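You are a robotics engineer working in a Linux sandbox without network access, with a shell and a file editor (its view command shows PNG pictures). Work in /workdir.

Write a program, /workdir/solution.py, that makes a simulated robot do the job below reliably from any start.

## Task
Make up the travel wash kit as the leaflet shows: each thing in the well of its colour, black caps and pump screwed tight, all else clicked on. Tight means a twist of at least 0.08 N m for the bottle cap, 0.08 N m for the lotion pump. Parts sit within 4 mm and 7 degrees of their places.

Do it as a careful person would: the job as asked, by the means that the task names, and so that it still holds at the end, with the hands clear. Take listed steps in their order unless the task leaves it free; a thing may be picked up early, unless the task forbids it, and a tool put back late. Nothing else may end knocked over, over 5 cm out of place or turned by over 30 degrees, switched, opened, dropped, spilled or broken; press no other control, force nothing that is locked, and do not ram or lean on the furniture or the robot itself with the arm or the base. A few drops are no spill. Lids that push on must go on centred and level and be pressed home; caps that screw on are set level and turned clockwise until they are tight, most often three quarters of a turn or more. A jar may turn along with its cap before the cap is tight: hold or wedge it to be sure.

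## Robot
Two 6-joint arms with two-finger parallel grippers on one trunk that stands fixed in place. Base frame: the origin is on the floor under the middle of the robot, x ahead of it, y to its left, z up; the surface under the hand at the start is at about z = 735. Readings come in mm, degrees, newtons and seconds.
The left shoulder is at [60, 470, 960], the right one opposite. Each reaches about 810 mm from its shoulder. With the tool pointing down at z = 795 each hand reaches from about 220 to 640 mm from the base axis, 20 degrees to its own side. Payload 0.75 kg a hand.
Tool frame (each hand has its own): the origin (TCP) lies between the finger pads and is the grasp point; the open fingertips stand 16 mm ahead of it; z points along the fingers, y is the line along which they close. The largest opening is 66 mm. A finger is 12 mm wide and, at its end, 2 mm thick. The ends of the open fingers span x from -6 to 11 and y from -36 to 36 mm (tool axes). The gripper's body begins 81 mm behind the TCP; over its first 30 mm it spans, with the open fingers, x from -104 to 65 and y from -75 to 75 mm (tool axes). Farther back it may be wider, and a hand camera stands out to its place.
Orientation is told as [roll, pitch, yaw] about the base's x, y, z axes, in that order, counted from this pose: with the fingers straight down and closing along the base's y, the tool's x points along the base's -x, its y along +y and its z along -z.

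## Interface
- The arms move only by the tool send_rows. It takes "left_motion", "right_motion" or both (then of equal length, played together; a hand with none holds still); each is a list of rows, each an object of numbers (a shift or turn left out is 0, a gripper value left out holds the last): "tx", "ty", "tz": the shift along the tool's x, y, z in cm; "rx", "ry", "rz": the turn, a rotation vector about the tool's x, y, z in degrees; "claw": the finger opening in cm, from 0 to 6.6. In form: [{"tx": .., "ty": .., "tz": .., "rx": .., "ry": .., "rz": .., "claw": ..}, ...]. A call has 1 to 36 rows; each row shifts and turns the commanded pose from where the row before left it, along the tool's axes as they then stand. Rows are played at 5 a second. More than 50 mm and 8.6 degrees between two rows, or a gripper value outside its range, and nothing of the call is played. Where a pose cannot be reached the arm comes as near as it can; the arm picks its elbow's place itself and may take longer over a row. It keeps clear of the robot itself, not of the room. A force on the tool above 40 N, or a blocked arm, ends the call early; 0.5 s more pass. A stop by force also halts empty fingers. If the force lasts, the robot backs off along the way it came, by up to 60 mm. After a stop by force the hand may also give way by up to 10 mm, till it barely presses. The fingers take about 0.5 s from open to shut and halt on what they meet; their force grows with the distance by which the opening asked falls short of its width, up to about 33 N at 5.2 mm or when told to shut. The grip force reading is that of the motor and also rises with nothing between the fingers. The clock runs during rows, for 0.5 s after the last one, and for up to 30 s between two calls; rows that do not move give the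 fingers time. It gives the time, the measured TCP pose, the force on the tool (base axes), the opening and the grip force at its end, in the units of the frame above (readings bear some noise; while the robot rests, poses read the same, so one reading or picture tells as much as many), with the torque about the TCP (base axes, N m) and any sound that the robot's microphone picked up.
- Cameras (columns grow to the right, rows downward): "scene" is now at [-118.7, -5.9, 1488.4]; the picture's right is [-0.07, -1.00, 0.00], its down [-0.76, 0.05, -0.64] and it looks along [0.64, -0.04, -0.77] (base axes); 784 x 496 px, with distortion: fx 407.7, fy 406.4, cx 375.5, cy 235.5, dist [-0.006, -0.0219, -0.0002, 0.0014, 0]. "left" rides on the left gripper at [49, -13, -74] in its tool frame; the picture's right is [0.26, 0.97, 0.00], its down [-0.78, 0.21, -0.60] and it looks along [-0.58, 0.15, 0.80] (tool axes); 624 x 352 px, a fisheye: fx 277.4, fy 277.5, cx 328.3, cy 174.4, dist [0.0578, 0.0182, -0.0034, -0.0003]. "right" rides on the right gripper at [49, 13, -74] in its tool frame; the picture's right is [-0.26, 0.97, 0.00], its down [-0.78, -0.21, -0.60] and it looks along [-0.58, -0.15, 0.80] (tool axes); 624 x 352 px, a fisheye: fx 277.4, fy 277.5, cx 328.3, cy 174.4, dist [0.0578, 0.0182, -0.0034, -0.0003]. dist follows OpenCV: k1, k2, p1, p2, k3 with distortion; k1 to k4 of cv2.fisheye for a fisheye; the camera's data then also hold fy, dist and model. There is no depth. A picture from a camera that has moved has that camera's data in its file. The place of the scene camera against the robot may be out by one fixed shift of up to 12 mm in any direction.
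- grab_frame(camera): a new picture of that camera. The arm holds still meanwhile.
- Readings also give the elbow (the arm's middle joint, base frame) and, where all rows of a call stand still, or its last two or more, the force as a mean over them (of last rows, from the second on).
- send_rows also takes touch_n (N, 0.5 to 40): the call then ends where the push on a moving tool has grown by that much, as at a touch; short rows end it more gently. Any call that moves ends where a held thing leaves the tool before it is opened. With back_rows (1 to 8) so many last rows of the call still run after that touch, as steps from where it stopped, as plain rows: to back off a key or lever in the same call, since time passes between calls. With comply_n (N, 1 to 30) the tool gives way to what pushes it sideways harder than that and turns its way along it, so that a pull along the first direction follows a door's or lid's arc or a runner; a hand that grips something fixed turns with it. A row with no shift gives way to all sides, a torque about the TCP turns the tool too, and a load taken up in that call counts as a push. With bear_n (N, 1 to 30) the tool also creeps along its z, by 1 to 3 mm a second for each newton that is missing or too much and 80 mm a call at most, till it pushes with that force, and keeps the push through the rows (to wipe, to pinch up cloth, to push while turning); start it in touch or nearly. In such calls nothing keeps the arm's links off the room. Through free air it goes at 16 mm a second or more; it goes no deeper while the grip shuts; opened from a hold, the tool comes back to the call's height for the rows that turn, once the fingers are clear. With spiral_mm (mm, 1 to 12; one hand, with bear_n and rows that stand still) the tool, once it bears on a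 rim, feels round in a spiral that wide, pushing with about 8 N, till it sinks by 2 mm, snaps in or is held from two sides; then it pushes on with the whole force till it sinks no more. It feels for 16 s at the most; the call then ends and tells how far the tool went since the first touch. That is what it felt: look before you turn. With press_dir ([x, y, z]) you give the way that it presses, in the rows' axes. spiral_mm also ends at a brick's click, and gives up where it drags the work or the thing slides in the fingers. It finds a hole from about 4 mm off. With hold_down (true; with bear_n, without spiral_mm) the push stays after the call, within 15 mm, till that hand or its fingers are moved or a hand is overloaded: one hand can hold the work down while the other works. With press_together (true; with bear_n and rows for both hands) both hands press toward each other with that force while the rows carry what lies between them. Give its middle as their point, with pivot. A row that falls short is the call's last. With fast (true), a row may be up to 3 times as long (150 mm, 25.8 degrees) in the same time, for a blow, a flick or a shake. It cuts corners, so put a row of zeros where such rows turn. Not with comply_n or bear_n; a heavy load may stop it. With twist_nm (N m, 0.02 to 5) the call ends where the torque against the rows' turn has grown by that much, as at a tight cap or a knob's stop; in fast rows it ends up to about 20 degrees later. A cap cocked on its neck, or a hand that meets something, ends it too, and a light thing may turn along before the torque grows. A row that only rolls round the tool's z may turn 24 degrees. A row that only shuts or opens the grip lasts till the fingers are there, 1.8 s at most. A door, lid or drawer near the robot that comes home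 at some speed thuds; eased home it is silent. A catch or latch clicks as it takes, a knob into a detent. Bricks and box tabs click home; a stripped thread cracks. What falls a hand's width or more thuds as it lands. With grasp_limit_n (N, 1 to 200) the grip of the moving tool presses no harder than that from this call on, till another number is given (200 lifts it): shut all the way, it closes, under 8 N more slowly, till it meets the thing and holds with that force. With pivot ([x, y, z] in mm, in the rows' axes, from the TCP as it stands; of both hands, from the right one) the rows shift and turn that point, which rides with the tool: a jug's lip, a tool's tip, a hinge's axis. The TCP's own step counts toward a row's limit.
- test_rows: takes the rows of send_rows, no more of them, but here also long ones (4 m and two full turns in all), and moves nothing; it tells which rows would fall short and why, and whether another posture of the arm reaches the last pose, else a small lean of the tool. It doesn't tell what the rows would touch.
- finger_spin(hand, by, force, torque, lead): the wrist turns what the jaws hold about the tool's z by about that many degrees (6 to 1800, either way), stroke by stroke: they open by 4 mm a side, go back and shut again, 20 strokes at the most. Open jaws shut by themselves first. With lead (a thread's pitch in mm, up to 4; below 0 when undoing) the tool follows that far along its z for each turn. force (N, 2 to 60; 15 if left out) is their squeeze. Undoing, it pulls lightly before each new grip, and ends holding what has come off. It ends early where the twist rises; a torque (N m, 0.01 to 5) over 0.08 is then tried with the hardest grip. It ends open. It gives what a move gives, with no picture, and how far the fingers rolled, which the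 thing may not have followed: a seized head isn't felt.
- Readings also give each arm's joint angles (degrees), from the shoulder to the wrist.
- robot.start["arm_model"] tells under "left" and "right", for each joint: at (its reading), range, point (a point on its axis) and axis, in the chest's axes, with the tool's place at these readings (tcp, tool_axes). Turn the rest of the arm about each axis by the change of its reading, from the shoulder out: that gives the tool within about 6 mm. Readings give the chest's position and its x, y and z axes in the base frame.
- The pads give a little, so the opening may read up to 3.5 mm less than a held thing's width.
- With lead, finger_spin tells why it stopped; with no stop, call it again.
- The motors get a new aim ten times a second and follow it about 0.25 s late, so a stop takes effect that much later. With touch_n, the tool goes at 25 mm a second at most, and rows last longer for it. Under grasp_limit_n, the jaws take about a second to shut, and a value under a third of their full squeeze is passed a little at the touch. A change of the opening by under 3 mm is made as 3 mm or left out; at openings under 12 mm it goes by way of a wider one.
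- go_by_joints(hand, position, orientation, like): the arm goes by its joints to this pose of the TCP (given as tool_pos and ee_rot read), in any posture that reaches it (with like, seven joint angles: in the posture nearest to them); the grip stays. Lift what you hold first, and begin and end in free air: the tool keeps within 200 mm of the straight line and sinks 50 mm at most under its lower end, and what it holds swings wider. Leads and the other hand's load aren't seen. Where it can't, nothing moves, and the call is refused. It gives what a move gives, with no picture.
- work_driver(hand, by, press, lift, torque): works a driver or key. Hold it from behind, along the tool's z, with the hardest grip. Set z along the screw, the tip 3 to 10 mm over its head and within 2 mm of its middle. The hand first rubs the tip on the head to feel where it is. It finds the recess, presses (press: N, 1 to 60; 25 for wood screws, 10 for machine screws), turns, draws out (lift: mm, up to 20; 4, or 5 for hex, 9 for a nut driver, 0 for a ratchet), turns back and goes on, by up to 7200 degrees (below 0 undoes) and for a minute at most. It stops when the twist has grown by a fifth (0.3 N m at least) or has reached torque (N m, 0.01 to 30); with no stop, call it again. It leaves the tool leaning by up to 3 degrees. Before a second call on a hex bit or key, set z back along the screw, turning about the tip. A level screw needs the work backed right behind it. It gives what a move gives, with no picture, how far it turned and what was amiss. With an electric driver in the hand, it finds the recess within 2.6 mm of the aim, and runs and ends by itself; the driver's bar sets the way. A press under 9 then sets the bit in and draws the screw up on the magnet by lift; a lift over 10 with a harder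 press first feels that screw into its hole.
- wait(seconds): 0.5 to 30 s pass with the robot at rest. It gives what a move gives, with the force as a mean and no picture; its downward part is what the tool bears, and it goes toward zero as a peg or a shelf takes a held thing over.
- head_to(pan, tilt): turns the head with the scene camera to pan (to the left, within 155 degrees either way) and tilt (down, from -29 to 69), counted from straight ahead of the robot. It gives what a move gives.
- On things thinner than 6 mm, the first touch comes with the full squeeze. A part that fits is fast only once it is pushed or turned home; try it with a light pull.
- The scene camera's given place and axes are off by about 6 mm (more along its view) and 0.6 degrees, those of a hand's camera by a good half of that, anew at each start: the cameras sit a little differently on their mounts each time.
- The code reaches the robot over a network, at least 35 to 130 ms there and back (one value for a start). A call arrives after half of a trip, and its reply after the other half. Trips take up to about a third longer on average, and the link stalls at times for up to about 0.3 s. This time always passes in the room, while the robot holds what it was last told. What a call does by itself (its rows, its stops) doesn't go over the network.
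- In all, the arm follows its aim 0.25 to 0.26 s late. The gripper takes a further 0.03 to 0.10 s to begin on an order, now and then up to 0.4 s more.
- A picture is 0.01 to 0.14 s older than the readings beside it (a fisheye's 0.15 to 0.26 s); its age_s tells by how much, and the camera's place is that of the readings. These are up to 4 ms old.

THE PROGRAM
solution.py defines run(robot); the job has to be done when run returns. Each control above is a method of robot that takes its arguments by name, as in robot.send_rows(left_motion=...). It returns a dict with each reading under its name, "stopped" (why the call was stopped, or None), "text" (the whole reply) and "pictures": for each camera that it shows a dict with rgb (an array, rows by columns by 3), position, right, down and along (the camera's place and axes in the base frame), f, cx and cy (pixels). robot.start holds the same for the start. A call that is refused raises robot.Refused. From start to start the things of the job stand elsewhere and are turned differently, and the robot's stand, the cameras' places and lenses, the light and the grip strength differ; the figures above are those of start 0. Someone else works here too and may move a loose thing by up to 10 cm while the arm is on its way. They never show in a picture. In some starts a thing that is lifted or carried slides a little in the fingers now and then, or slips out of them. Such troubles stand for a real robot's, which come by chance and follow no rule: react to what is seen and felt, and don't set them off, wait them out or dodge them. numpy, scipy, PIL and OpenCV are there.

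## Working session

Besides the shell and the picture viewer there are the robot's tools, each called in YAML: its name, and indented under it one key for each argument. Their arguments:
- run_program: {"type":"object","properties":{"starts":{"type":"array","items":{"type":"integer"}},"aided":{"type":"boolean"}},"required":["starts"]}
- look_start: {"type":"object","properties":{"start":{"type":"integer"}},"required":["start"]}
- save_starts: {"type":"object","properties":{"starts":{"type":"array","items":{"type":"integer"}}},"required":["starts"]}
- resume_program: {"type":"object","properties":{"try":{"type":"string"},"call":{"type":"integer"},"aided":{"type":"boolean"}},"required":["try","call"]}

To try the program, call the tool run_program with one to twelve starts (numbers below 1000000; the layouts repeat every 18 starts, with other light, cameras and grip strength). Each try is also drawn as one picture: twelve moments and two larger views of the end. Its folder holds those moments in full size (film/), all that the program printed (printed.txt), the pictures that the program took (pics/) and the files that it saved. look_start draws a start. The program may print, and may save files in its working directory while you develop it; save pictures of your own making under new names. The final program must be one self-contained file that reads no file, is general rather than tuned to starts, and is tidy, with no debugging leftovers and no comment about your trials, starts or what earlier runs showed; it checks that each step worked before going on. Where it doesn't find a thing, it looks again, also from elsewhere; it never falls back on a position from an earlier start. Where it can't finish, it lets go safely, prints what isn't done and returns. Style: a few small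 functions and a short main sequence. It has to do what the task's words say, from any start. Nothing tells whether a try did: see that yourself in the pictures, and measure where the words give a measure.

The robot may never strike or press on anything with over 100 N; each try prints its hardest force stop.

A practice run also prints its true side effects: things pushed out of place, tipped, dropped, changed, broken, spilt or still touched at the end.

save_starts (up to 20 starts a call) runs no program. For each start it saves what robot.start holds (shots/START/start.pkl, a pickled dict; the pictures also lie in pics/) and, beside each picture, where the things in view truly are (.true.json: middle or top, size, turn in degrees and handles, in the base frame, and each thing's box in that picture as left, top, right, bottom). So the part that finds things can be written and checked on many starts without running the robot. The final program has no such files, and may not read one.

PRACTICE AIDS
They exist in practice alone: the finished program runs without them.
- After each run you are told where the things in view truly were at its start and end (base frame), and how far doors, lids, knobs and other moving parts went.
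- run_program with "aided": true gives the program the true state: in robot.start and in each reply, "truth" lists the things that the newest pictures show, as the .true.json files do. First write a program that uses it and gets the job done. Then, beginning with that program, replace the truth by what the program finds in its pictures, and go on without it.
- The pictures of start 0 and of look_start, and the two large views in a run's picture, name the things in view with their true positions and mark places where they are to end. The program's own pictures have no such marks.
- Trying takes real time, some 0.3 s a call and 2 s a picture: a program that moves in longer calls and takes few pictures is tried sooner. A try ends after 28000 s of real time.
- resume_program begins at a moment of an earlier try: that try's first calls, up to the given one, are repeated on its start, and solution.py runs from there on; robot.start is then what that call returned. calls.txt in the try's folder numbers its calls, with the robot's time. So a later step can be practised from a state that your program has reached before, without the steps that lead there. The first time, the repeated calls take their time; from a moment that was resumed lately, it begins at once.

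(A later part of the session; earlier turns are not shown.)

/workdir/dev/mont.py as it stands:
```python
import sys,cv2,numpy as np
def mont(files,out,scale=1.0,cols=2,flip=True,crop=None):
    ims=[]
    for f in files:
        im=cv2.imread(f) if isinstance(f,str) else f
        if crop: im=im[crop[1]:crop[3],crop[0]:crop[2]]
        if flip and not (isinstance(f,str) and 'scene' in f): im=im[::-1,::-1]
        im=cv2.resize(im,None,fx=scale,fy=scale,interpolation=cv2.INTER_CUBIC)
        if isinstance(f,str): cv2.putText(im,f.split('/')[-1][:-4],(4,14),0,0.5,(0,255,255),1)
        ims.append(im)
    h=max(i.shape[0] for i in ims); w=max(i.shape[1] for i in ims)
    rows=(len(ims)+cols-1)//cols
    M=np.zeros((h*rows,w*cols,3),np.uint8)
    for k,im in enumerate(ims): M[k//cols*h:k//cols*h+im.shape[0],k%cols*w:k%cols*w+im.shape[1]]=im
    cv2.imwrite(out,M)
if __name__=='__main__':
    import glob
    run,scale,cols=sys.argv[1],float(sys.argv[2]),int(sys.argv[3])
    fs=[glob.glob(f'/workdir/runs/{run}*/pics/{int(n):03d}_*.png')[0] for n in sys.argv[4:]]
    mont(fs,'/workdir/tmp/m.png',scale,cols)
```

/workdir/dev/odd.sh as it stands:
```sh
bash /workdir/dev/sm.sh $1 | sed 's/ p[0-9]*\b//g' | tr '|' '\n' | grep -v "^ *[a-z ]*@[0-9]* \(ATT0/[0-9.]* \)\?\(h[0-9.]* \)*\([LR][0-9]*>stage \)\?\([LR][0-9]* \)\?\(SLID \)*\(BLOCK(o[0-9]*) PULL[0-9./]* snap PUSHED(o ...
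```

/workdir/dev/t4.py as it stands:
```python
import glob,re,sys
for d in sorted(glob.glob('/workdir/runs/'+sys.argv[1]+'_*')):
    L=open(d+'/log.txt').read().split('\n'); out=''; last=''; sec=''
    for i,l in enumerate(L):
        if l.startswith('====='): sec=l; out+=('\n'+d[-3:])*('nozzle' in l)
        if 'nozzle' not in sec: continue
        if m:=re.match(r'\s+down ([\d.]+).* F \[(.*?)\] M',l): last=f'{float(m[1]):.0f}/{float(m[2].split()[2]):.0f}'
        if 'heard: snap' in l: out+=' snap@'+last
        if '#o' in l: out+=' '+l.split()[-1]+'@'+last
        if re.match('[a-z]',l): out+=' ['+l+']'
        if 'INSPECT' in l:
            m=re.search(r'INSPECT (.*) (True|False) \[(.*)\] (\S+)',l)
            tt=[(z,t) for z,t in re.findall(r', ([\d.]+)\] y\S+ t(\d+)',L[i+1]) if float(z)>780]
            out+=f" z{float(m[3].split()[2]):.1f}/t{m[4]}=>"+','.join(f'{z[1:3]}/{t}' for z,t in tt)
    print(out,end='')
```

```bash
cd /workdir && bash dev/odd.sh 034 | cut -c1-220 | head -120; python3 dev/t4.py 034 | cut -c1-200 | head -60
```

```text
--- 034_start128 
 tion bottle@410 L0>stage R12 BLOCK(o36) BLOCK(o40) BLOCK(o44) z-1.3/t1.1 
 ttle nozzle@757 L42 <left hand out of reach, approached as far as the arm can: row 8 (row 8: the> snap z0.2/t2.3 z0.1/t3.2 z0.2/t3.0 z1.4/t1.5 PUSHED(o70) z0.3/t0.9 
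 lotion pump@942 R48 z6.4/t0.8 -24 -54 -84! -114! z-0.4/t0.6 
 bottle cap@1363 R36 z6.5/t1.1 0 -40 -70! -100! z0.6/t0.8 
 bottle cap@1651 R6 z6.8/t0.5 -24 -54 -84! z0.1/t0.4 
 pump cover@1919 R0 BLOCK(o190) PULL0.44/41 snap z-0.3/t1.5 
 brush cover@2441 h0.26 h0.75 R78 BLOCK(o290) BLOCK(o300) BLOCK(o310) BLOCK(o320) BLOCK(o331) BLOCK(o341) [it does not go into its seat] h0.33 h0.82 R72 BLOCK(o361) BLOCK(o372) BLOCK(o382) BLOCK(o392) BLOCK(o403) BLOCK(o
--- 034_start129 
 oner bottle@300 R48 SLID BLOCK(o16) z-0.7/t1.0 
 tion bottle@405 L54 BLOCK(o33) z-1.1/t0.4 
 ttle nozzle@614 L24 BLOCK(o50) PULL0.00/80 z3.7/t2.2 z3.5/t3.0 z3.5/t3.7 snap PUSHED(o61) z0.0/t1.2 
 lotion pump@817 R66 BLOCK(o83) BLOCK(o95) BLOCK(o104) z7.0/t1.4 -24 -54 -84! z-0.4/t1.1 
 bottle cap@1552 L24 z7.3/t0.8 744! -24 -54 -84! -114! -144! z0.4/t1.2 
 bottle cap@1855 R24 z7.0/t0.7 360! -24 -54 -84! -114! -144! z-0.3/t0.3 
 brush cover@2675 h0.19 h0.68 L72 BLOCK(o284) SLID z-0.7/t0.9 snap PUSHED(o302) z-2.1/t0.9 
--- 034_start130 
 oner bottle@303 L48 BLOCK(o18) z-0.8/t0.2 
 ttle nozzle@619 L18 snap z1.4/t2.3 z0.6/t3.4 z1.0/t2.7 z1.3/t2.7 z0.7/t3.7 z1.0/t3.2 PUSHED(o63) z0.2/t1.2 
 lotion pump@856 R72 z6.6/t0.6 -24 -54 -84! z-0.6/t0.8 
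 bottle cap@1291 L24 z6.6/t0.7 -24 -54 -84! z0.3/t0.7 
 bottle cap@1587 L36 z7.0/t0.9 -18 -48 -78! z-0.0/t0.3 
 y cream pot@1978 R0>stage L6 unseen z5.0/t6.2 z4.8/t13.7 z3.0/t2.7 z3.0/t1.1 z4.9/t13.9 PUSHED(o209) z0.5/t0.8 
--- 034_start131 
 ttle nozzle@507 L12 BLOCK(o40) PULL0.00/75 z3.5/t1.6 snap PUSHED(o46) z0.7/t2.3 z1.2/t3.5 z0.7/t3.5 z1.4/t2.4 z0.9/t2.8 z0.7/t3.4 <stopped in row 3 (left hand): the force on the tool passed its limit at 43 > PUSHED(o64)
 ttle nozzle@848 L24 snap z0.8/t3.5 z0.6/t4.3 z0.7/t4.8 z0.9/t3.3 z0.4/t3.8 z0.5/t4.6 <stopped in row 6 (left hand): the force on the tool passed its limit at 40 > PUSHED(o114) z-0.2/t0.7 
 lotion pump@1005 R78 z6.7/t0.9 30 -40 -70 -100! z-0.7/t1.2 
 bottle cap@1469 L30 z6.7/t0.6 -24 -54 -84! -114! z-0.4/t1.2 
 bottle cap@1757 L24 z7.3/t0.7 -24 -54 -84! z0.3/t0.9 
 brush cover@2565 h0.11 h0.42 R54 SLID BLOCK(o303) SLID BLOCK(o316) BLOCK(o329) BLOCK(o339) BLOCK(o351) SLID BLOCK(o363) [it does not go into its seat] h0.12 h0.41 R54 BLOCK(o384) BLOCK(o397) BLOCK(o408) SLID BLOCK(o421)
--- 034_start132 
 lotion pump@647 R78 z7.1/t1.6 -24 -54 -84! -114! z-0.3/t1.2 
 bottle cap@1075 L24 z7.1/t0.7 -24 -54 -84! z0.5/t1.0 
 bottle cap@1349 L30 z7.2/t1.1 30 -40 -70 -100! -130! z0.4/t0.7 
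--- 034_start133 
 ttle nozzle@540 L18 snap z0.6/t2.3 z0.1/t1.2 
 ttle nozzle@609 L30 BLOCK(o62) PULL0.03/92 z3.4/t0.9 snap PUSHED(o68) z0.3/t2.8 z0.8/t5.2 z0.9/t6.6 z0.1/t1.8 PUSHED(o81) z-0.4/t0.1 
 lotion pump@810 R102>stage <stopped in row 2 (right hand): the held thing left the tool; the commanded > R72 [it is not where it was] ATT91/0.93 R72 z6.6/t0.5 -24 -54 -84 -114! -144! z-0.4/t0.9 
 bottle cap@1345 L24 z7.0/t0.5 -24 -54 -84! -114! z0.5/t0.8 
 bottle cap@1636 L30 z7.5/t1.1 30 -40 -70! -100! z0.3/t1.1 
 brush cover@2448 h0.22 h0.72 R54 BLOCK(o278) BLOCK(o288) BLOCK(o298) z-0.1/t2.4 snap PUSHED(o314) z-1.1/t2.3 
--- 034_start134 
 mpoo bottle@204 L18>stage R42 BLOCK(o15) z-1.2/t1.4 
 ttle nozzle@655 L36 BLOCK(o54) PULL0.02/97 z3.7/t1.2 snap PUSHED(o60) z0.7/t3.5 z0.5/t4.4 z0.6/t4.8 z0.8/t3.1 z0.4/t4.3 z0.6/t4.9 <stopped in row 4 (right hand): the force on the tool passed its limit at 40> PUSHED(o78)
 ttle nozzle@865 L48 <left hand out of reach, approached as far as the arm can: row 18 (row 18: t> snap z0.5/t2.3 z0.5/t2.0 
 lotion pump@954 R90>stage R72 z6.3/t1.0 -24 -54 -84! -114! z-0.5/t0.8 
 bottle cap@1405 L36 z7.2/t1.2 48 -24 -54 -84! -114! z0.5/t0.9 
 bottle cap@1719 R18 z7.2/t1.5 -24 -54 -84 -114! -144! -174 -204! z0.6/t0.8 
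 brush cover@2517 h0.17 h0.72 R42 BLOCK(o288) BLOCK(o298) BLOCK(o308) BLOCK(o318) BLOCK(o328) snap z-1.1/t2.0 
--- 034_start135 
 ttle nozzle@595 R18 BLOCK(o52) PULL0.00/78 z4.0/t1.5 snap PUSHED(o58) z0.8/t3.6 z0.4/t3.8 z0.6/t4.1 z0.6/t3.5 z0.5/t3.9 z0.6/t4.2 PUSHED(o76) z-0.1/t0.2 
 lotion pump@794 R66 z6.5/t1.0 -24 -54 -84! z-0.1/t1.4 
 bottle cap@1224 L30 BLOCK(o119) z7.0/t0.2 -24 -54 -84! z0.0/t0.8 
 bottle cap@1544 L42 z7.2/t0.9 -24 -54 -84! z0.1/t0.4 
 pot lid@2215 L24 z0.7/t0.6 snap PUSHED(o245) z-0.4/t0.8 
 brush cover@2409 h0.49 R78 BLOCK(o273) SLID z-0.6/t0.8 snap PUSHED(o291) z-1.8/t0.9 
--- 034_start136 
 ttle nozzle@507 L18 snap z0.4/t2.1 z0.0/t1.9 
 ttle nozzle@576 L30 BLOCK(o57) PULL0.00/81 z3.4/t1.5 snap PUSHED(o63) z0.2/t1.2 
 lotion pump@707 R78 z6.8/t1.0 -24 -54 -84! -114! z-0.5/t0.7 
 bottle cap@1122 L24 z7.2/t0.2 -24 -54 -84! z0.3/t0.3 
 bottle cap@1400 L42 z7.1/t1.2 30 -40 -70! -100! z0.4/t1.0 
 brush cover@2197 h0.54 R72 BLOCK(o254) SLID z-0.2/t1.3 snap PUSHED(o272) z-1.9/t1.3 
--- 034_start137 
 ttle nozzle@678 R24 BLOCK(o59) PULL0.01/93 z4.0/t2.4 z3.7/t2.7 z3.9/t3.3 snap PUSHED(o70) z-0.0/t1.1 
 lotion pump@812 R72 z6.7/t0.8 -24 -54 -84! -114! z-0.5/t0.7 
 bottle cap@1244 L42 z6.7/t1.1 -18 -48 -78! -108! z0.5/t0.8 
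 bottle cap@1558 R24 z7.3/t0.5 -24 -54 -84! z0.2/t0.4 
 hbrush head@2284 R12 BLOCK(o242) PULL0.05/66 z6.3/t2.7 snap PUSHED(o248) z3.8/t2.4 z0.8/t3.2 
 pot lid@2590 z-0.1/t2.2 z-0.3/t2.1 z-0.3/t2.2 z-0.1/t2.1 z-0.2/t2.1 z-0.4/t2.0 PUSHED(o292) z0.2/t2.3 z-0.5/t2.1 z-0.3/t2.1 L24 PULLnan/0 BLOCK(o308) BLOCK(o315) z-0.1/t2.1 z-0.4/t1.9 PUSHED(o329) z0.0/t2.0 z-0.4/t1.9 
--- 034_start138 
 ttle nozzle@563 L24 BLOCK(o48) PULL0.00/88 z3.9/t2.2 z3.2/t2.1 z3.4/t2.8 PUSHED(o59) z1.4/t4.7 z1.7/t6.8 z1.7/t7.2 z1.7/t4.9 z1.8/t6.9 z1.9/t7.8 snap PUSHED(o77) z0.8/t4.2 z0.4/t4.4 z0.8/t5.2 L24 PULL0.00/70 [it does no
 ttle nozzle@941 L42 snap z0.9/t4.3 z0.9/t5.9 z0.9/t6.4 z0.5/t4.3 z0.7/t5.7 z0.8/t6.5 <stopped in row 4 (right hand): the force on the tool passed its limit at 40> PUSHED(o132) z0.2/t2.9 z0.1/t3.6 z0.2/t3.9 R30 PULL0.01/
 lotion pump@1229 R72 BLOCK(o169) z6.5/t1.1 -24 -54 -84! -114! z-0.7/t1.4 
 bottle cap@1749 L24 z7.3/t0.7 -24 -54 -84! z0.2/t0.6 
 bottle cap@2037 L48 z7.1/t0.5 30 -40 -70! -100! z-0.1/t0.2 
 pump cover@2375 R18 BLOCK(o272) PULL0.56/45 BLOCK(o291) PULL0.83/48 snap z-0.1/t1.5 
 hbrush head@2910 R12 BLOCK(o372) PULL0.00/58 z4.6/t0.3 snap PUSHED(o378) z1.4/t0.3 
 brush cover@3025 h0.14 h0.14 R66 BLOCK(o395) BLOCK(o406) BLOCK(o417) BLOCK(o428) BLOCK(o441) BLOCK(o452) [it does not go into its seat] h0.15 h0.19 R66 BLOCK(o471) BLOCK(o481) snap z-0.9/t1.3 
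--- 034_start139 
 lotion pump@654 R66 z6.7/t1.5 -24 -54! -84! z-0.5/t1.8 
 bottle cap@1057 L48 z7.2/t1.0 48 -24 -54! -84! z0.5/t0.6 
 bottle cap@1360 L0>stage R24 z7.3/t0.6 -24 -54 -84! z0.2/t1.0 
 brush cover@2144 h0.69 R72 BLOCK(o251) snap z-0.9/t2.2 

128 snap@6/17 z0.2/t2.3=>20/3 z0.1/t3.2=>20/3 z0.2/t3.0=>20/3 z1.4/t1.5=>20/3 pushed@13/34 z0.3/t0.9=>19/0
128 snap@5/14 z-0.1/t0.9=>19/0,19/0
129 blocked@8/19 z3.7/t2.2=>23/2 z3.5/t3.0=>23/2 z3.5/t3.7=>23/2 snap@6/17 pushed@7/20 z0.0/t1.2=>19/1
129 snap@6/16 z-0.2/t0.1=>20/0,19/0
130 snap@8/21 z1.4/t2.3=>21/3 z0.6/t3.4=>21/3 z1.0/t2.7=>21/3 z1.3/t2.7=>21/3 z0.7/t3.7=>21/3 z1.0/t3.2=>21/3 pushed@15/30 z0.2/t1.2=>19/0
130 snap@4/14 z0.8/t0.5=>20/1,19/0
131 blocked@8/21 z3.5/t1.6=>23/0 snap@7/18 pushed@6/17 z0.7/t2.3=>21/7 z1.2/t3.5=>21/7 z0.7/t3.5=>21/7 z1.4/t2.4=>21/7 z0.9/t2.8=>21/7 z0.7/t3.4=>21/7 pushed@13/6 z0.4/t2.9=>20/4 z0.1/t3.3=>20/4 z0.2/
131 snap@4/15 z0.8/t3.5=>20/5,19/0 z0.6/t4.3=>20/5,19/0 z0.7/t4.8=>20/5,19/0 z0.9/t3.3=>20/5,19/0 z0.4/t3.8=>20/5,19/0 z0.5/t4.6=>20/5,19/0 pushed@13/4 z-0.2/t0.7=>19/0,19/0
132 snap@4/14 z-0.0/t0.7=>20/0
132 snap@7/17 z0.0/t1.1=>19/0,20/0
133 snap@6/18 z0.6/t2.3=>20/4 z0.1/t1.2=>20/4
133 blocked@8/20 z3.4/t0.9=>23/1,20/4 snap@7/21 pushed@9/23 z0.3/t2.8=>21/9,20/4 z0.8/t5.2=>21/9,20/4 z0.9/t6.6=>21/9,20/4 z0.1/t1.8=>21/9,20/4 pushed@14/35 z-0.4/t0.1=>19/0,20/3
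134 blocked@8/21 z3.7/t1.2=>23/0 snap@8/18 pushed@8/19 z0.7/t3.5=>20/5 z0.5/t4.4=>20/5 z0.6/t4.8=>20/5 z0.8/t3.1=>20/5 z0.4/t4.3=>20/5 z0.6/t4.9=>20/5 pushed@14/3 z0.1/t0.8=>19/0
134 snap@4/14 z0.5/t2.3=>20/3,19/0 z0.5/t2.0=>20/3,19/0
135 snap@4/12 z0.1/t0.3=>19/0
135 blocked@8/20 z4.0/t1.5=>20/0,23/2 snap@8/19 pushed@10/21 z0.8/t3.6=>20/0,20/5 z0.4/t3.8=>20/0,20/5 z0.6/t4.1=>20/0,20/5 z0.6/t3.5=>20/0,20/5 z0.5/t3.9=>20/0,20/5 z0.6/t4.2=>20/0,20/5 pushed@14/32 
136 snap@4/13 z0.4/t2.1=>20/3 z0.0/t1.9=>20/3
136 blocked@9/20 z3.4/t1.5=>23/2,20/3 snap@8/20 pushed@10/22 z0.2/t1.2=>20/2,20/3
137 snap@5/17 z0.3/t0.8=>19/0
137 blocked@8/19 z4.0/t2.4=>19/0,24/2 z3.7/t2.7=>19/0,24/2 z3.9/t3.3=>19/0,24/2 snap@8/22 pushed@10/24 z-0.0/t1.1=>19/0,19/0
138 blocked@8/18 z3.9/t2.2=>23/4 z3.2/t2.1=>23/4 z3.4/t2.8=>23/4 pushed@15/34 z1.4/t4.7=>21/7 z1.7/t6.8=>21/7 z1.7/t7.2=>21/7 z1.7/t4.9=>21/7 z1.8/t6.9=>21/7 z1.9/t7.8=>21/7 snap@5/16 pushed@7/18 z0.8
138 snap@8/20 z0.9/t4.3=>20/2,21/7 z0.9/t5.9=>20/2,21/7 z0.9/t6.4=>20/2,21/7 z0.5/t4.3=>20/2,21/7 z0.7/t5.7=>20/2,21/7 z0.8/t6.5=>20/2,21/7 pushed@14/4 z0.2/t2.9=>20/1,20/4 z0.1/t3.6=>20/1,20/4 z0.2/t
139 snap@6/17 z0.5/t1.2=>20/0
139 snap@3/14 z0.8/t0.6=>20/1,20/0
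```

```bash
cd /workdir && bash dev/odd.sh 034 | grep -E "^---|brush cover|nozzle@563|nozzle@941|pot lid@2590|nozzle@507" | cut -c1-900; cat dev/t1.py; cat dev/lg.sh
```

```text
--- 034_start128 
 brush cover@2441 h0.26 h0.75 R78 BLOCK(o290) BLOCK(o300) BLOCK(o310) BLOCK(o320) BLOCK(o331) BLOCK(o341) [it does not go into its seat] h0.33 h0.82 R72 BLOCK(o361) BLOCK(o372) BLOCK(o382) BLOCK(o392) BLOCK(o403) BLOCK(o413) [it does not go into its seat] h0.27 h0.79 R78 SLID BLOCK(o432) BLOCK(o443) BLOCK(o454) BLOCK(o464) BLOCK
--- 034_start129 
 brush cover@2675 h0.19 h0.68 L72 BLOCK(o284) SLID z-0.7/t0.9 snap PUSHED(o302) z-2.1/t0.9 
--- 034_start130 
--- 034_start131 
 ttle nozzle@507 L12 BLOCK(o40) PULL0.00/75 z3.5/t1.6 snap PUSHED(o46) z0.7/t2.3 z1.2/t3.5 z0.7/t3.5 z1.4/t2.4 z0.9/t2.8 z0.7/t3.4 <stopped in row 3 (left hand): the force on the tool passed its limit at 43 > PUSHED(o64) z0.4/t2.9 z0.1/t3.3 z0.2/t3.9 L12 PULL0.00/60 [it does not come off again] z0.4/t3.3 z0.1/t3.5 z0.2/t3.9 <sto
 brush cover@2565 h0.11 h0.42 R54 SLID BLOCK(o303) SLID BLOCK(o316) BLOCK(o329) BLOCK(o339) BLOCK(o351) SLID BLOCK(o363) [it does not go into its seat] h0.12 h0.41 R54 BLOCK(o384) BLOCK(o397) BLOCK(o408) SLID BLOCK(o421) BLOCK(o434) SLID BLOCK(o446) [it does not go into its seat] h0.17 h0.43 R54 SLID BLOCK(o466) SLID BLOCK(o477)
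--- 034_start132 
--- 034_start133 
 brush cover@2448 h0.22 h0.72 R54 BLOCK(o278) BLOCK(o288) BLOCK(o298) z-0.1/t2.4 snap PUSHED(o314) z-1.1/t2.3 
--- 034_start134 
 brush cover@2517 h0.17 h0.72 R42 BLOCK(o288) BLOCK(o298) BLOCK(o308) BLOCK(o318) BLOCK(o328) snap z-1.1/t2.0 
--- 034_start135 
 brush cover@2409 h0.49 R78 BLOCK(o273) SLID z-0.6/t0.8 snap PUSHED(o291) z-1.8/t0.9 
--- 034_start136 
 ttle nozzle@507 L18 snap z0.4/t2.1 z0.0/t1.9 
 brush cover@2197 h0.54 R72 BLOCK(o254) SLID z-0.2/t1.3 snap PUSHED(o272) z-1.9/t1.3 
--- 034_start137 
 pot lid@2590 z-0.1/t2.2 z-0.3/t2.1 z-0.3/t2.2 z-0.1/t2.1 z-0.2/t2.1 z-0.4/t2.0 PUSHED(o292) z0.2/t2.3 z-0.5/t2.1 z-0.3/t2.1 L24 PULLnan/0 BLOCK(o308) BLOCK(o315) z-0.1/t2.1 z-0.4/t1.9 PUSHED(o329) z0.0/t2.0 z-0.4/t1.9 
--- 034_start138 
 ttle nozzle@563 L24 BLOCK(o48) PULL0.00/88 z3.9/t2.2 z3.2/t2.1 z3.4/t2.8 PUSHED(o59) z1.4/t4.7 z1.7/t6.8 z1.7/t7.2 z1.7/t4.9 z1.8/t6.9 z1.9/t7.8 snap PUSHED(o77) z0.8/t4.2 z0.4/t4.4 z0.8/t5.2 L24 PULL0.00/70 [it does not come off again] z1.0/t4.8 z0.6/t5.2 z1.0/t5.6 PUSHED(o98) z0.3/t2.5 z-0.2/t2.6 z0.1/t3.2 [given up] 
 ttle nozzle@941 L42 snap z0.9/t4.3 z0.9/t5.9 z0.9/t6.4 z0.5/t4.3 z0.7/t5.7 z0.8/t6.5 <stopped in row 4 (right hand): the force on the tool passed its limit at 40> PUSHED(o132) z0.2/t2.9 z0.1/t3.6 z0.2/t3.9 R30 PULL0.01/67 [it does not come off again] z0.1/t2.2 z0.0/t2.6 z0.1/t2.7 PUSHED(o153) z-0.4/t0.6 
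 brush cover@3025 h0.14 h0.14 R66 BLOCK(o395) BLOCK(o406) BLOCK(o417) BLOCK(o428) BLOCK(o441) BLOCK(o452) [it does not go into its seat] h0.15 h0.19 R66 BLOCK(o471) BLOCK(o481) snap z-0.9/t1.3 
--- 034_start139 
 brush cover@2144 h0.69 R72 BLOCK(o251) snap z-0.9/t2.2 
import sys,re; sys.path.insert(0,'/workdir/dev')
from off import *
np.set_printoptions(precision=1,suppress=True,linewidth=200)
SH=[(0,0),(0, 0), (1, 0), (-1, 0), (0.5, 0.9), (-0.5, -0.9), (2, 0), (-2, 0), (0, 0)]
rows=[]
for run in sorted(sum((glob.glob('/workdir/runs/'+a) for a in sys.argv[1:]),[])):
    try: V,D=pickle.load(open(run+'/views.pkl','rb')); LOG=pickle.load(open(run+'/log.pkl','rb'))
    except Exception: continue
    downs=[l for l in LOG if 'down' in l[0]]; di=-1; k=-1; sec=''; att=0; first=True; cur=None
    for l in open(run+'/log.txt'):
        if l.startswith('====='): sec=l
        if '^o' in l:
            k+=1
            if D[k][1]=='toothbrush head': head=D[k][2]
        if 'gripped' in l: att=0; first=True; cur=None
        if 'blocked' in l and '#o' in l: att+=1; first=True; cur=None
        if 'plan' in l: final='True' in l
        if l.strip().startswith('down'):
            di+=1
            if 'brush cover' in sec and final:
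                d=downs[di][1]; tool=forward(d['side'],d['q']); tg=d['target']; s=SH[min(att,8)]
                shift=2.4*(s[0]*np.cross(Z,tg[:3,1])+s[1]*tg[:3,1]); seat=apply(head,-5.7*Z)
                m=apply(inverse(head),apply(tool@inverse(tg),seat+shift))
                if first and m[2]>45: cur=[run[-2:],att,m,m]; rows.append(cur)
                first=False
                if cur: cur[3]=m
for r in rows: print(r[0],r[1],r[2],'PASS' if r[3][2]<45 else 'BLOCK',r[3])
#!/bin/bash
# lg.sh RUN 'section name' nth [drop regex] [maxlines]
awk -v pat="===== $2" -v n=${3:-1} 'index($0,"=====")==1{f=0} index($0,pat)==1{k++; if(k==n)f=1} f' /workdir/runs/$1/log.txt | grep -Ev "${4:-travel|glide}" | sed 's/F \[.*M \[.*\] w/w/; s/ t [0-9.]* p / /; s/drift \(\[[^]]*\]\).*/d \1/' | tr -s ' ' | awk '/\^o/{printf "%s",$0; next}{printf "\n%s",$0}' | cut -c1-170 | head -${5:-70}
```

```bash
cd /workdir && bash dev/lg.sh 034_start128 'brush cover' 1 'zzzz' 150 | cut -c1-260
```

```text
===== brush cover t 2441.5 call 1549 real 3453
 travel right share 0/0 spare 1.0 needed 25.0 rows 15
 caddy [-0.57 0.47 -0.01] [0.07 0.02 0.05] 0.9 244
 travel right share 0/0 spare 1.0 needed 25.0 rows 16
 see brush cover [ 0.4 2.58 -2.11] [ 0.34 -0.86 -0.73] 0.96 118 ^o 277
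 hollow 0.26462668 sight [0.77 0.09 0.63]
 travel right share 0/0.15 spare 1.0 needed 25.0 rows 39
 see brush cover [ 0.64 -0.36 2.51] [-0.63 1.66 0.18] 0.94 118 ^o 278
 hollow 0.7514873 sight [0.84 0.04 0.55]
 plan brush cover 8.6 right 78 w 22 37 -152 160 [ 423.03 -133.37 807.98] True
 travel right share 0/0 spare 1.0 needed 25.0 rows 38
 see brush cover [ 1.18 -0.3 -2.15] [-0.44 1.15 -0.41] 0.88 86 ^o 279
 glide miss [-0.07 -0.22 -0.31] d [-0.04 -0.13 -0.19]
 see brush cover [ 1.99 0.58 -3.1 ] [-0.36 0.99 -0.18] 0.87 108 ^o 280
 glide miss [-0.59 -0.05 0.44] d [-0.4 -0.17 0.08]
 glide miss [0.58 0.63 0.2 ] d [-0.05 0.21 0.2 ]
 see brush cover [ 2.22 0.95 -2.74] [-0.66 1.84 -0.25] 0.85 98 ^o 281
 glide miss [ 0.19 0.77 -0.34] d [ 0.06 0.67 -0. ]
 glide miss [-0.36 -0.28 -0.51] d [-0.15 0.5 -0.31]
 gripped [ 294.78 -117.83 756.71] err [ 0.91 0.55 -0.09] [ 0.81 -1.87 -0.38] w 21.3 29.5 
 see brush cover [-1.2 -0.09 2.74] [ 1.14 -3.06 0.62] 0.84 78 ^o 282
 see brush cover [0.02 0.05 0.13] [ 0.08 -0.23 0.05] 0.83 79 ^o 283
 travel right share 0/0.15 spare 1.0 needed 24.5 rows 35
 travel left share 0/0 spare 1.0 needed 25.0 rows 26
 caddy [ 0.5 -0.29 0.16] [-0.01 0. -0.1 ] 0.99 131
 travel left share 50/0.15 spare 1.0 needed 25.0 rows 34
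 caddy [-0.44 1.16 -0.42] [-0.03 -0.02 0.03] 0.96 125
 travel left share 0/0 spare 1.0 needed 25.0 rows 31
 see brush cover [0.37 1.39 0.08] [-0.48 -0.89 -0.02] 0.88 126 ^o 284
 see toothbrush handle [ 0.09 -0.15 -0. ] [ 0.59 -0.02 0. ] 0.75 73 ^o 285
 see toothbrush head [ 0.02 -0.38 -0.02] [ 1.85 -1.39 -1.27] 0.77 392 ^o 286
 glide miss [ 1.23 0.47 -0.44] d [ 0.74 0.28 -0.26]
 glide miss [0.21 0.09 1.72] d [0.87 0.33 0.77]
 travel left share 0/0 spare 1.0 needed 25.0 rows 25
 caddy [ 0.25 -0.28 0.55] [-0. 0.04 0.14] 0.99 168
 travel left share 0/0.3 spare 1.0 needed 25.0 rows 39
 caddy [-0.08 -0.4 -0.26] [ 0.01 -0. -0.2 ] 0.97 112
 travel left share 0/0 spare 1.0 needed 25.0 rows 31
 see brush cover [ 0.68 0.72 -0.28] [ 0.83 -2.26 0.04] 0.9 116 ^o 287
 see toothbrush handle [ 0.12 -0.37 -0. ] [ 0.24 -0.14 0. ] 0.76 73 ^o 288
 see toothbrush head [ 0.12 -0.1 -0.04] [ 2.36 -0.73 3.51] 0.6 304 ^o 289
 glide miss [-0.84 -0.04 -0.65] d [0.36 0.31 0.38]
 glide miss [-1.2 -0.5 -1.35] d [-0.35 0.01 -0.43]
 glide miss [-0.03 -0.18 1. ] d [-0.37 -0.1 0.17]
 down 0.0 [ 412.58 -130.31 901.86] err [-0.9 -0.53 63.24] [ 0.16 -0.31 0.28] w 21.3 28.5 
 down 0.7 [ 412.64 -130.5 901.94] err [-0.84 -0.71 63.31] [ 0.66 -0.52 0.33] w 21.3 29.0 
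 down 1.6 [ 412.41 -131.57 900.81] err [-1.07 -1.78 62.18] [ 0.51 -0.77 0.44] w 21.3 29.6 
 #o 290 blocked
 travel left share 0/0 spare 1.0 needed 25.0 rows 25
 caddy [0.06 0.07 0.2 ] [-0. 0.01 0.15] 0.99 168
 travel left share 0/0 spare 1.0 needed 25.0 rows 31
 caddy [ 0.04 -0.27 -0.24] [ 0.01 -0.01 -0.22] 0.96 110
 travel left share 0/0 spare 1.0 needed 25.0 rows 31
 see brush cover [0.96 1.12 0.64] [ 0.24 -1.84 0.03] 0.84 99 ^o 291
 see toothbrush handle [ 0.21 -0.45 -0. ] [-0.04 -0.29 0. ] 0.82 74 ^o 292
 see toothbrush head [ 0.55 -0.24 -0.08] [ 1.55 1.98 -2.55] 0.62 314 ^o 293
 travel left share 0/0 spare 1.0 needed 25.0 rows 25
 caddy [-0.04 0.47 0.23] [-0.02 0.01 0.22] 1.0 174
 travel left share 50/0.15 spare 0.5 needed 24.7 rows 39
 caddy [-0.06 -0.21 -0.18] [-0.01 -0.02 -0.21] 0.98 111
 travel left share 0/0 spare 1.0 needed 25.0 rows 31
 see brush cover [0.77 0.96 0.29] [ 1.02 -2.4 0.05] 0.88 105 ^o 294
 see toothbrush handle [ 0.07 -0.26 0.01] [ 0.08 -0.32 0. ] 0.84 79 ^o 295
 see toothbrush head [ 0.43 -0.22 0.06] [ 1.02 3.02 -3.09] 0.59 304 ^o 296
 glide miss [ 0.52 -0.62 -1.14] d [ 0.31 -0.37 -0.69]
 glide miss [ 0.28 -0.08 -0.39] d [ 0.48 -0.42 -0.92]
 travel left share 0/0 spare 1.0 needed 25.0 rows 25
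 caddy [ 0.12 -0.09 0.25] [0. 0.01 0.22] 1.0 171
 travel left share 50/0.15 spare 0.1 needed 24.1 rows 39
 caddy [-0.17 0.02 -0.34] [ 0. -0.02 -0.19] 0.98 111
 travel left share 0/0 spare 1.0 needed 25.0 rows 31
 see brush cover [ 0.86 1.06 -0.08] [ 1.14 -2.38 0.05] 0.9 129 ^o 297
 see toothbrush handle [-0.02 -0.09 0. ] [ 0.05 -0.12 0. ] 0.8 75 ^o 298
 see toothbrush head [ 0.39 -0.5 0.09] [ 1.69 0.49 -0.35] 0.61 265 ^o 299
 glide miss [2.5 0.28 1.71] d [ 1.98 -0.25 0.11]
 glide miss [1.49 0.14 0.18] d [ 2.88 -0.16 0.22]
 glide miss [0.65 0.4 0.52] d [3.27 0.08 0.53]
 down 0.0 [ 413.32 -130.73 901.67] err [-1. -0.84 62.91] [ 0.75 -0.28 -0.14] w 21.3 29.1 
 down 0.6 [ 412.89 -130.33 901.76] err [-1.43 -0.44 62.99] [ 0.61 -0.37 -0.02] w 21.3 29.1 
 down 1.4 [ 413.12 -129.99 901.62] err [-1.2 -0.1 62.85] [ 0.6 -0.55 0.18] w 21.3 28.8 
 #o 300 blocked
 travel left share 0/0 spare 1.0 needed 23.8 rows 25
 caddy [ 0.24 -0.12 0.34] [-0.01 0.02 0.17] 1.0 170
 travel left share 50/0.15 spare 1.0 needed 24.6 rows 39
 caddy [-0.54 0.02 -0.23] [ 0.01 0. -0.22] 0.97 112
 travel left share 0/0 spare 1.0 needed 25.0 rows 31
 see brush cover [0.35 1.37 0.79] [-0.2 -1.11 0.01] 0.86 103 ^o 301
 see toothbrush handle [ 0.28 -0.5 -0.02] [-0.25 -0.51 0. ] 0.8 76 ^o 302
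 see toothbrush head [ 0.19 -0.23 0.45] [ 0.56 3.99 -2.1 ] 0.76 379 ^o 303
 travel left share 0/0 spare 1.0 needed 23.5 rows 25
 caddy [0.75 0.3 0.23] [-0. -0. 0.24] 1.0 173
 travel left share 100/0.2 spare 0.4 needed 24.2 rows 39
 caddy [-0.2 -0.68 -0.19] [-0.01 0. -0.17] 0.97 111
 travel left share 0/0 spare 1.0 needed 25.0 rows 31
 see brush cover [0.76 0.6 0.53] [ 0.93 -2.52 0.03] 0.88 107 ^o 304
 see toothbrush handle [-0.06 -0.26 -0. ] [-0.14 -0.25 0. ] 0.81 77 ^o 305
 see toothbrush head [ 0.17 -0.27 0.37] [0.74 3.29 0.56] 0.68 340 ^o 306
 glide miss [1.48 0.29 1.1 ] d [0.89 0.17 0.66]
 glide miss [ 0.61 -0.22 0.37] d [1.25 0.04 0.88]
 travel left share 0/0 spare 1.0 needed 25.0 rows 25
 caddy [0.09 0.53 0.1 ] [ 0.02 -0. 0.17] 0.99 175
 travel left share 50/0.15 spare 0.6 needed 25.0 rows 39
 caddy [-0.39 -0.1 -0.17] [-0.01 -0.01 -0.2 ] 0.99 113
 travel left share 0/0 spare 1.0 needed 25.0 rows 31
 see brush cover [ 0.71 0.79 -0.06] [ 0.95 -2.53 0.03] 0.87 119 ^o 307
 see toothbrush handle [-0.13 0. 0. ] [ 0.02 -0.3 0. ] 0.81 81 ^o 308
 see toothbrush head [ 0.34 -0.24 0.2 ] [ 2.13 1.75 -1.56] 0.66 288 ^o 309
 glide miss [1.17 1.58 1.14] d [1.96 0.99 1.57]
 glide miss [0.41 0.83 0.21] d [2.2 1.48 1.69]
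 glide miss [ 0.26 0.57 -0.07] d [2.36 1.83 1.65]
 down 0.0 [ 415.91 -131.42 901.15] err [ 0.14 -1.11 62.29] [ 0.84 -0.33 0.09] w 21.3 28.9 
 down 0.6 [ 416.17 -131.1 901.01] err [ 0.4 -0.78 62.15] [ 0.8 -0.62 0.19] w 21.3 28.5 
 down 1.3 [ 416.24 -131.38 900.97] err [ 0.47 -1.07 62.11] [ 0.61 -0.69 0.31] w 21.3 28.9 
 #o 310 blocked
 travel left share 0/0 spare 1.0 needed 24.1 rows 25
 caddy [0.34 0.22 0.18] [0.01 0. 0.16] 1.0 170
 travel left share 50/0.15 spare 1.0 needed 23.2 rows 39
 caddy [-0.21 -0.05 -0.27] [-0.01 -0.01 -0.07] 0.97 110
 travel left share 0/0 spare 1.0 needed 25.0 rows 31
 see brush cover [0.64 1.16 0.52] [ 0.19 -1.59 0.01] 0.83 102 ^o 311
 see toothbrush handle [ 0.33 -0.55 0. ] [-0.19 -0.69 0. ] 0.88 80 ^o 312
 see toothbrush head [ 0.35 -0.02 -0.1 ] [1.62 2.27 1.17] 0.64 327 ^o 313
 travel left share 0/0 spare 1.0 needed 25.0 rows 25
 caddy [ 0.12 -0.02 0.4 ] [-0.02 0.02 0.11] 1.0 172
 travel left share 0/0 spare 0.6 needed 25.0 rows 31
 caddy [-0.04 -0.19 -0.37] [ 0.01 -0.01 -0.24] 0.97 111
 travel left share 0/0 spare 1.0 needed 25.0 rows 31
 see brush cover [ 0.7 1.23 -0.2 ] [ 1.23 -2.31 0.06] 0.84 92 ^o 314
 see toothbrush handle [ 0.27 -0.49 -0. ] [-0.22 -0.65 0. ] 0.88 82 ^o 315
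 see toothbrush head [ 0.28 -0.08 -0.04] [1.75 2.62 2.08] 0.65 334 ^o 316
 glide miss [0.77 0.43 0.62] d [0.46 0.26 0.37]
 glide miss [0.24 0.14 0.22] d [0.61 0.34 0.5 ]
 travel left share 0/0 spare 1.0 needed 25.0 rows 25
 caddy [0.32 0.06 0.34] [-0.01 0.01 0.27] 0.99 170
 travel left share 0/0.3 spare 1.0 needed 25.0 rows 39
 caddy [-0.57 -0.16 -0.33] [ 0.01 -0.01 -0.17] 0.97 114
 travel left share 0/0 spare 1.0 needed 25.0 rows 31
 see brush cover [ 0.98 0.56 -0.13] [ 1.14 -2.55 0.05] 0.95 123 ^o 317
 see toothbrush handle [ 0.12 -0.49 -0.01] [-0.4 -0.29 0. ] 0.89 83 ^o 318
 see toothbrush head [ 0.52 -0.35 -0.2 ] [1.58 2.27 5.37] 0.6 286 ^o 319
 glide miss [ 0.29 -0.22 -0.15] d [0.78 0.21 0.41]
 glide miss [ 0.63 0.27 -0.39] d [1.16 0.37 0.18]
 glide miss [0.36 0.37 0.56] d [1.38 0.59 0.51]
 down 0.0 [ 412.52 -129.02 901.57] err [ 0.88 -0.43 63.05] [ 0.26 -0.01 0.09] w 21.3 29.3 
 down 0.6 [ 412.68 -128.89 901.63] err [ 1.04 -0.31 63.1 ] [ 0.2 -0.29 0.2 ] w 21.3 29.3 
 down 1.4 [ 412.77 -128.99 901.61] err [ 1.13 -0.4 63.09] [ 0.5 -0.49 0.16] w 21.3 29.2 
 #o 320 blocked
 travel left share 0/0 spare 1.0 needed 24.4 rows 25
 caddy [0.29 0.52 0.24] [0.01 0.02 0.1 ] 1.0 177
```

```bash
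cd /workdir && cat dev/om2.py; python3 dev/om2.py 3 4 128:284,286,287,289,290,299,300,309 && grep -n "HEAD\b\|BRISTLES\|TUBE" src/*.py | cut -c1-220
```

```text
# om2.py scale cols RUN:n-m ...
import sys,glob; sys.path.insert(0,'/workdir/dev')
from mont import mont
import cv2
ims=[]
for a in sys.argv[3:]:
    r,ns=a.split(':'); run=glob.glob(f'/workdir/runs/*_start{r}')[-1] if r.isdigit() else glob.glob(f'/workdir/runs/{r}*')[0]
    if r.isdigit(): run=sorted(glob.glob(f'/workdir/runs/*_start{r}'))[-1]
    for n in ns.split(','):
        ims+=[cv2.imread(f'{run}/o{k:03d}.jpg') for k in range(int(n.split('-')[0]),int(n.split('-')[-1])+1)]
mont(ims,'/workdir/tmp/m.png',float(sys.argv[1]),int(sys.argv[2]),flip=False)
src/f_things.py:52:        return (0,) if self.shape is HEAD else (0, 180) if self.square else range(0, 360, 9)
src/f_things.py:65:        return edges[edges[:, 0, 2] < 28] if self.shape is HEAD and np.linalg.norm(eye) < 135 else edges
src/f_things.py:74:TUBE = cylinder(11.3, 66.5)
src/f_things.py:76:NECK, PLATE, BRISTLES = (2.6, 2.6, 2.6, 0.7), (4.3, 1, 1.8, 1.7), (3.3, 1, 5.3, -1.8)
src/f_things.py:77:HEAD = Solid((-12, 3.2), (-11, 3.8), (0, 3.8), (0, 6), (0.6, 6.5), (6.2, 6.5), (14.8, 3.5), (14.8, *NECK), (35, *NECK),
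src/f_things.py:78:             (35, *PLATE), (36.3, *PLATE), (36.3, *BRISTLES), (52.7, *BRISTLES), (52.7, *PLATE), (54, *PLATE))
src/f_things.py:102:    head = Thing("toothbrush head", HEAD, "pale", [(13, 1.5)], handle, 71, "click", 12, 5, pushed=(0, 15), sure_at=0.75)
src/f_things.py:103:    tube = Thing("brush cover", TUBE, "teal", [(22, 30), (22, 50), (22, 12)], head, -5.7, "click", 61, 7,
src/f_tsearch.py:12:    if shape is HEAD and not angle:
src/f_tsearch.py:74:    lean = 1.5 if thing.shape is HEAD else 0.7
src/f_tsearch.py:75:    yaw = 10 if thing.square or tilt(prior) > 45 else 3 * (thing.shape is HEAD)
src/f_tsearch.py:90:    if thing.shape is HEAD and tilt(T) < 45:
src/f_tsearch.py:99:    head = HEAD.outline(eye)
src/j_plan.py:24:        faces = range(0, 360, 12) if thing.shape is HEAD else range(0, 180, 10 if k else 90) if thing.square else (0,)
src/j_plan.py:90:    if thing.shape is HEAD:  # it may face another way
src/j_plan.py:94:    if takes and puts and (thing.lies or thing.shape is not HEAD):
src/k_bench.py:112:        things = sorted(things, key=lambda t: ([t.shape is late for late in (HEAD, NOZZLE, PUMP, TUBE)],
src/k_bench.py:116:                known = self.blockers(self.fixtures[-1], *[self.stand] * (thing.shape is HEAD))
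src/k_bench.py:119:                if thing.shape is HEAD and thing.T is not None and not thing.lies:
src/k_bench.py:130:            if thing.T is not None and thing.shape is not HEAD and has_gone(thing, view, self.blockers(thing)):
src/k_bench.py:190:        spin = 3 if thing.shape is HEAD else thing.square
src/l_skills.py:184:        if self.thing.shape is TUBE:  # the bristles stand out to one side
src/l_skills.py:185:            point += self.thing.base.T[:3, 1] * BRISTLES[3] * np.clip(height / 40, 0, 1)
src/m_main.py:14:    rolls = (0, 90, 180, 270) if thing.shape is HEAD else (0, 22, 45, 68) if thing.square else (0,)
src/m_main.py:31:    while len(ends) < 2 and all(0.1 < hollow < 0.42 or thing.shape is not TUBE for hollow, _ in ends):
src/m_main.py:136:        lost.T, lost.tilts = None, (90,) if lost.shape is HEAD else lost.tilts
```

View /workdir/tmp/m.png

```text
read_image /workdir/tmp/m.png failed: ret.returncode=1, ret.stderr=b'convert: the picture is 6000x2640 pixels; each side may be at most 4096\n'
```

```bash
cd /workdir && python3 dev/om2.py 0.9 4 128:284,286,287,289,290,299,300,309
```

```text
(no output)
```

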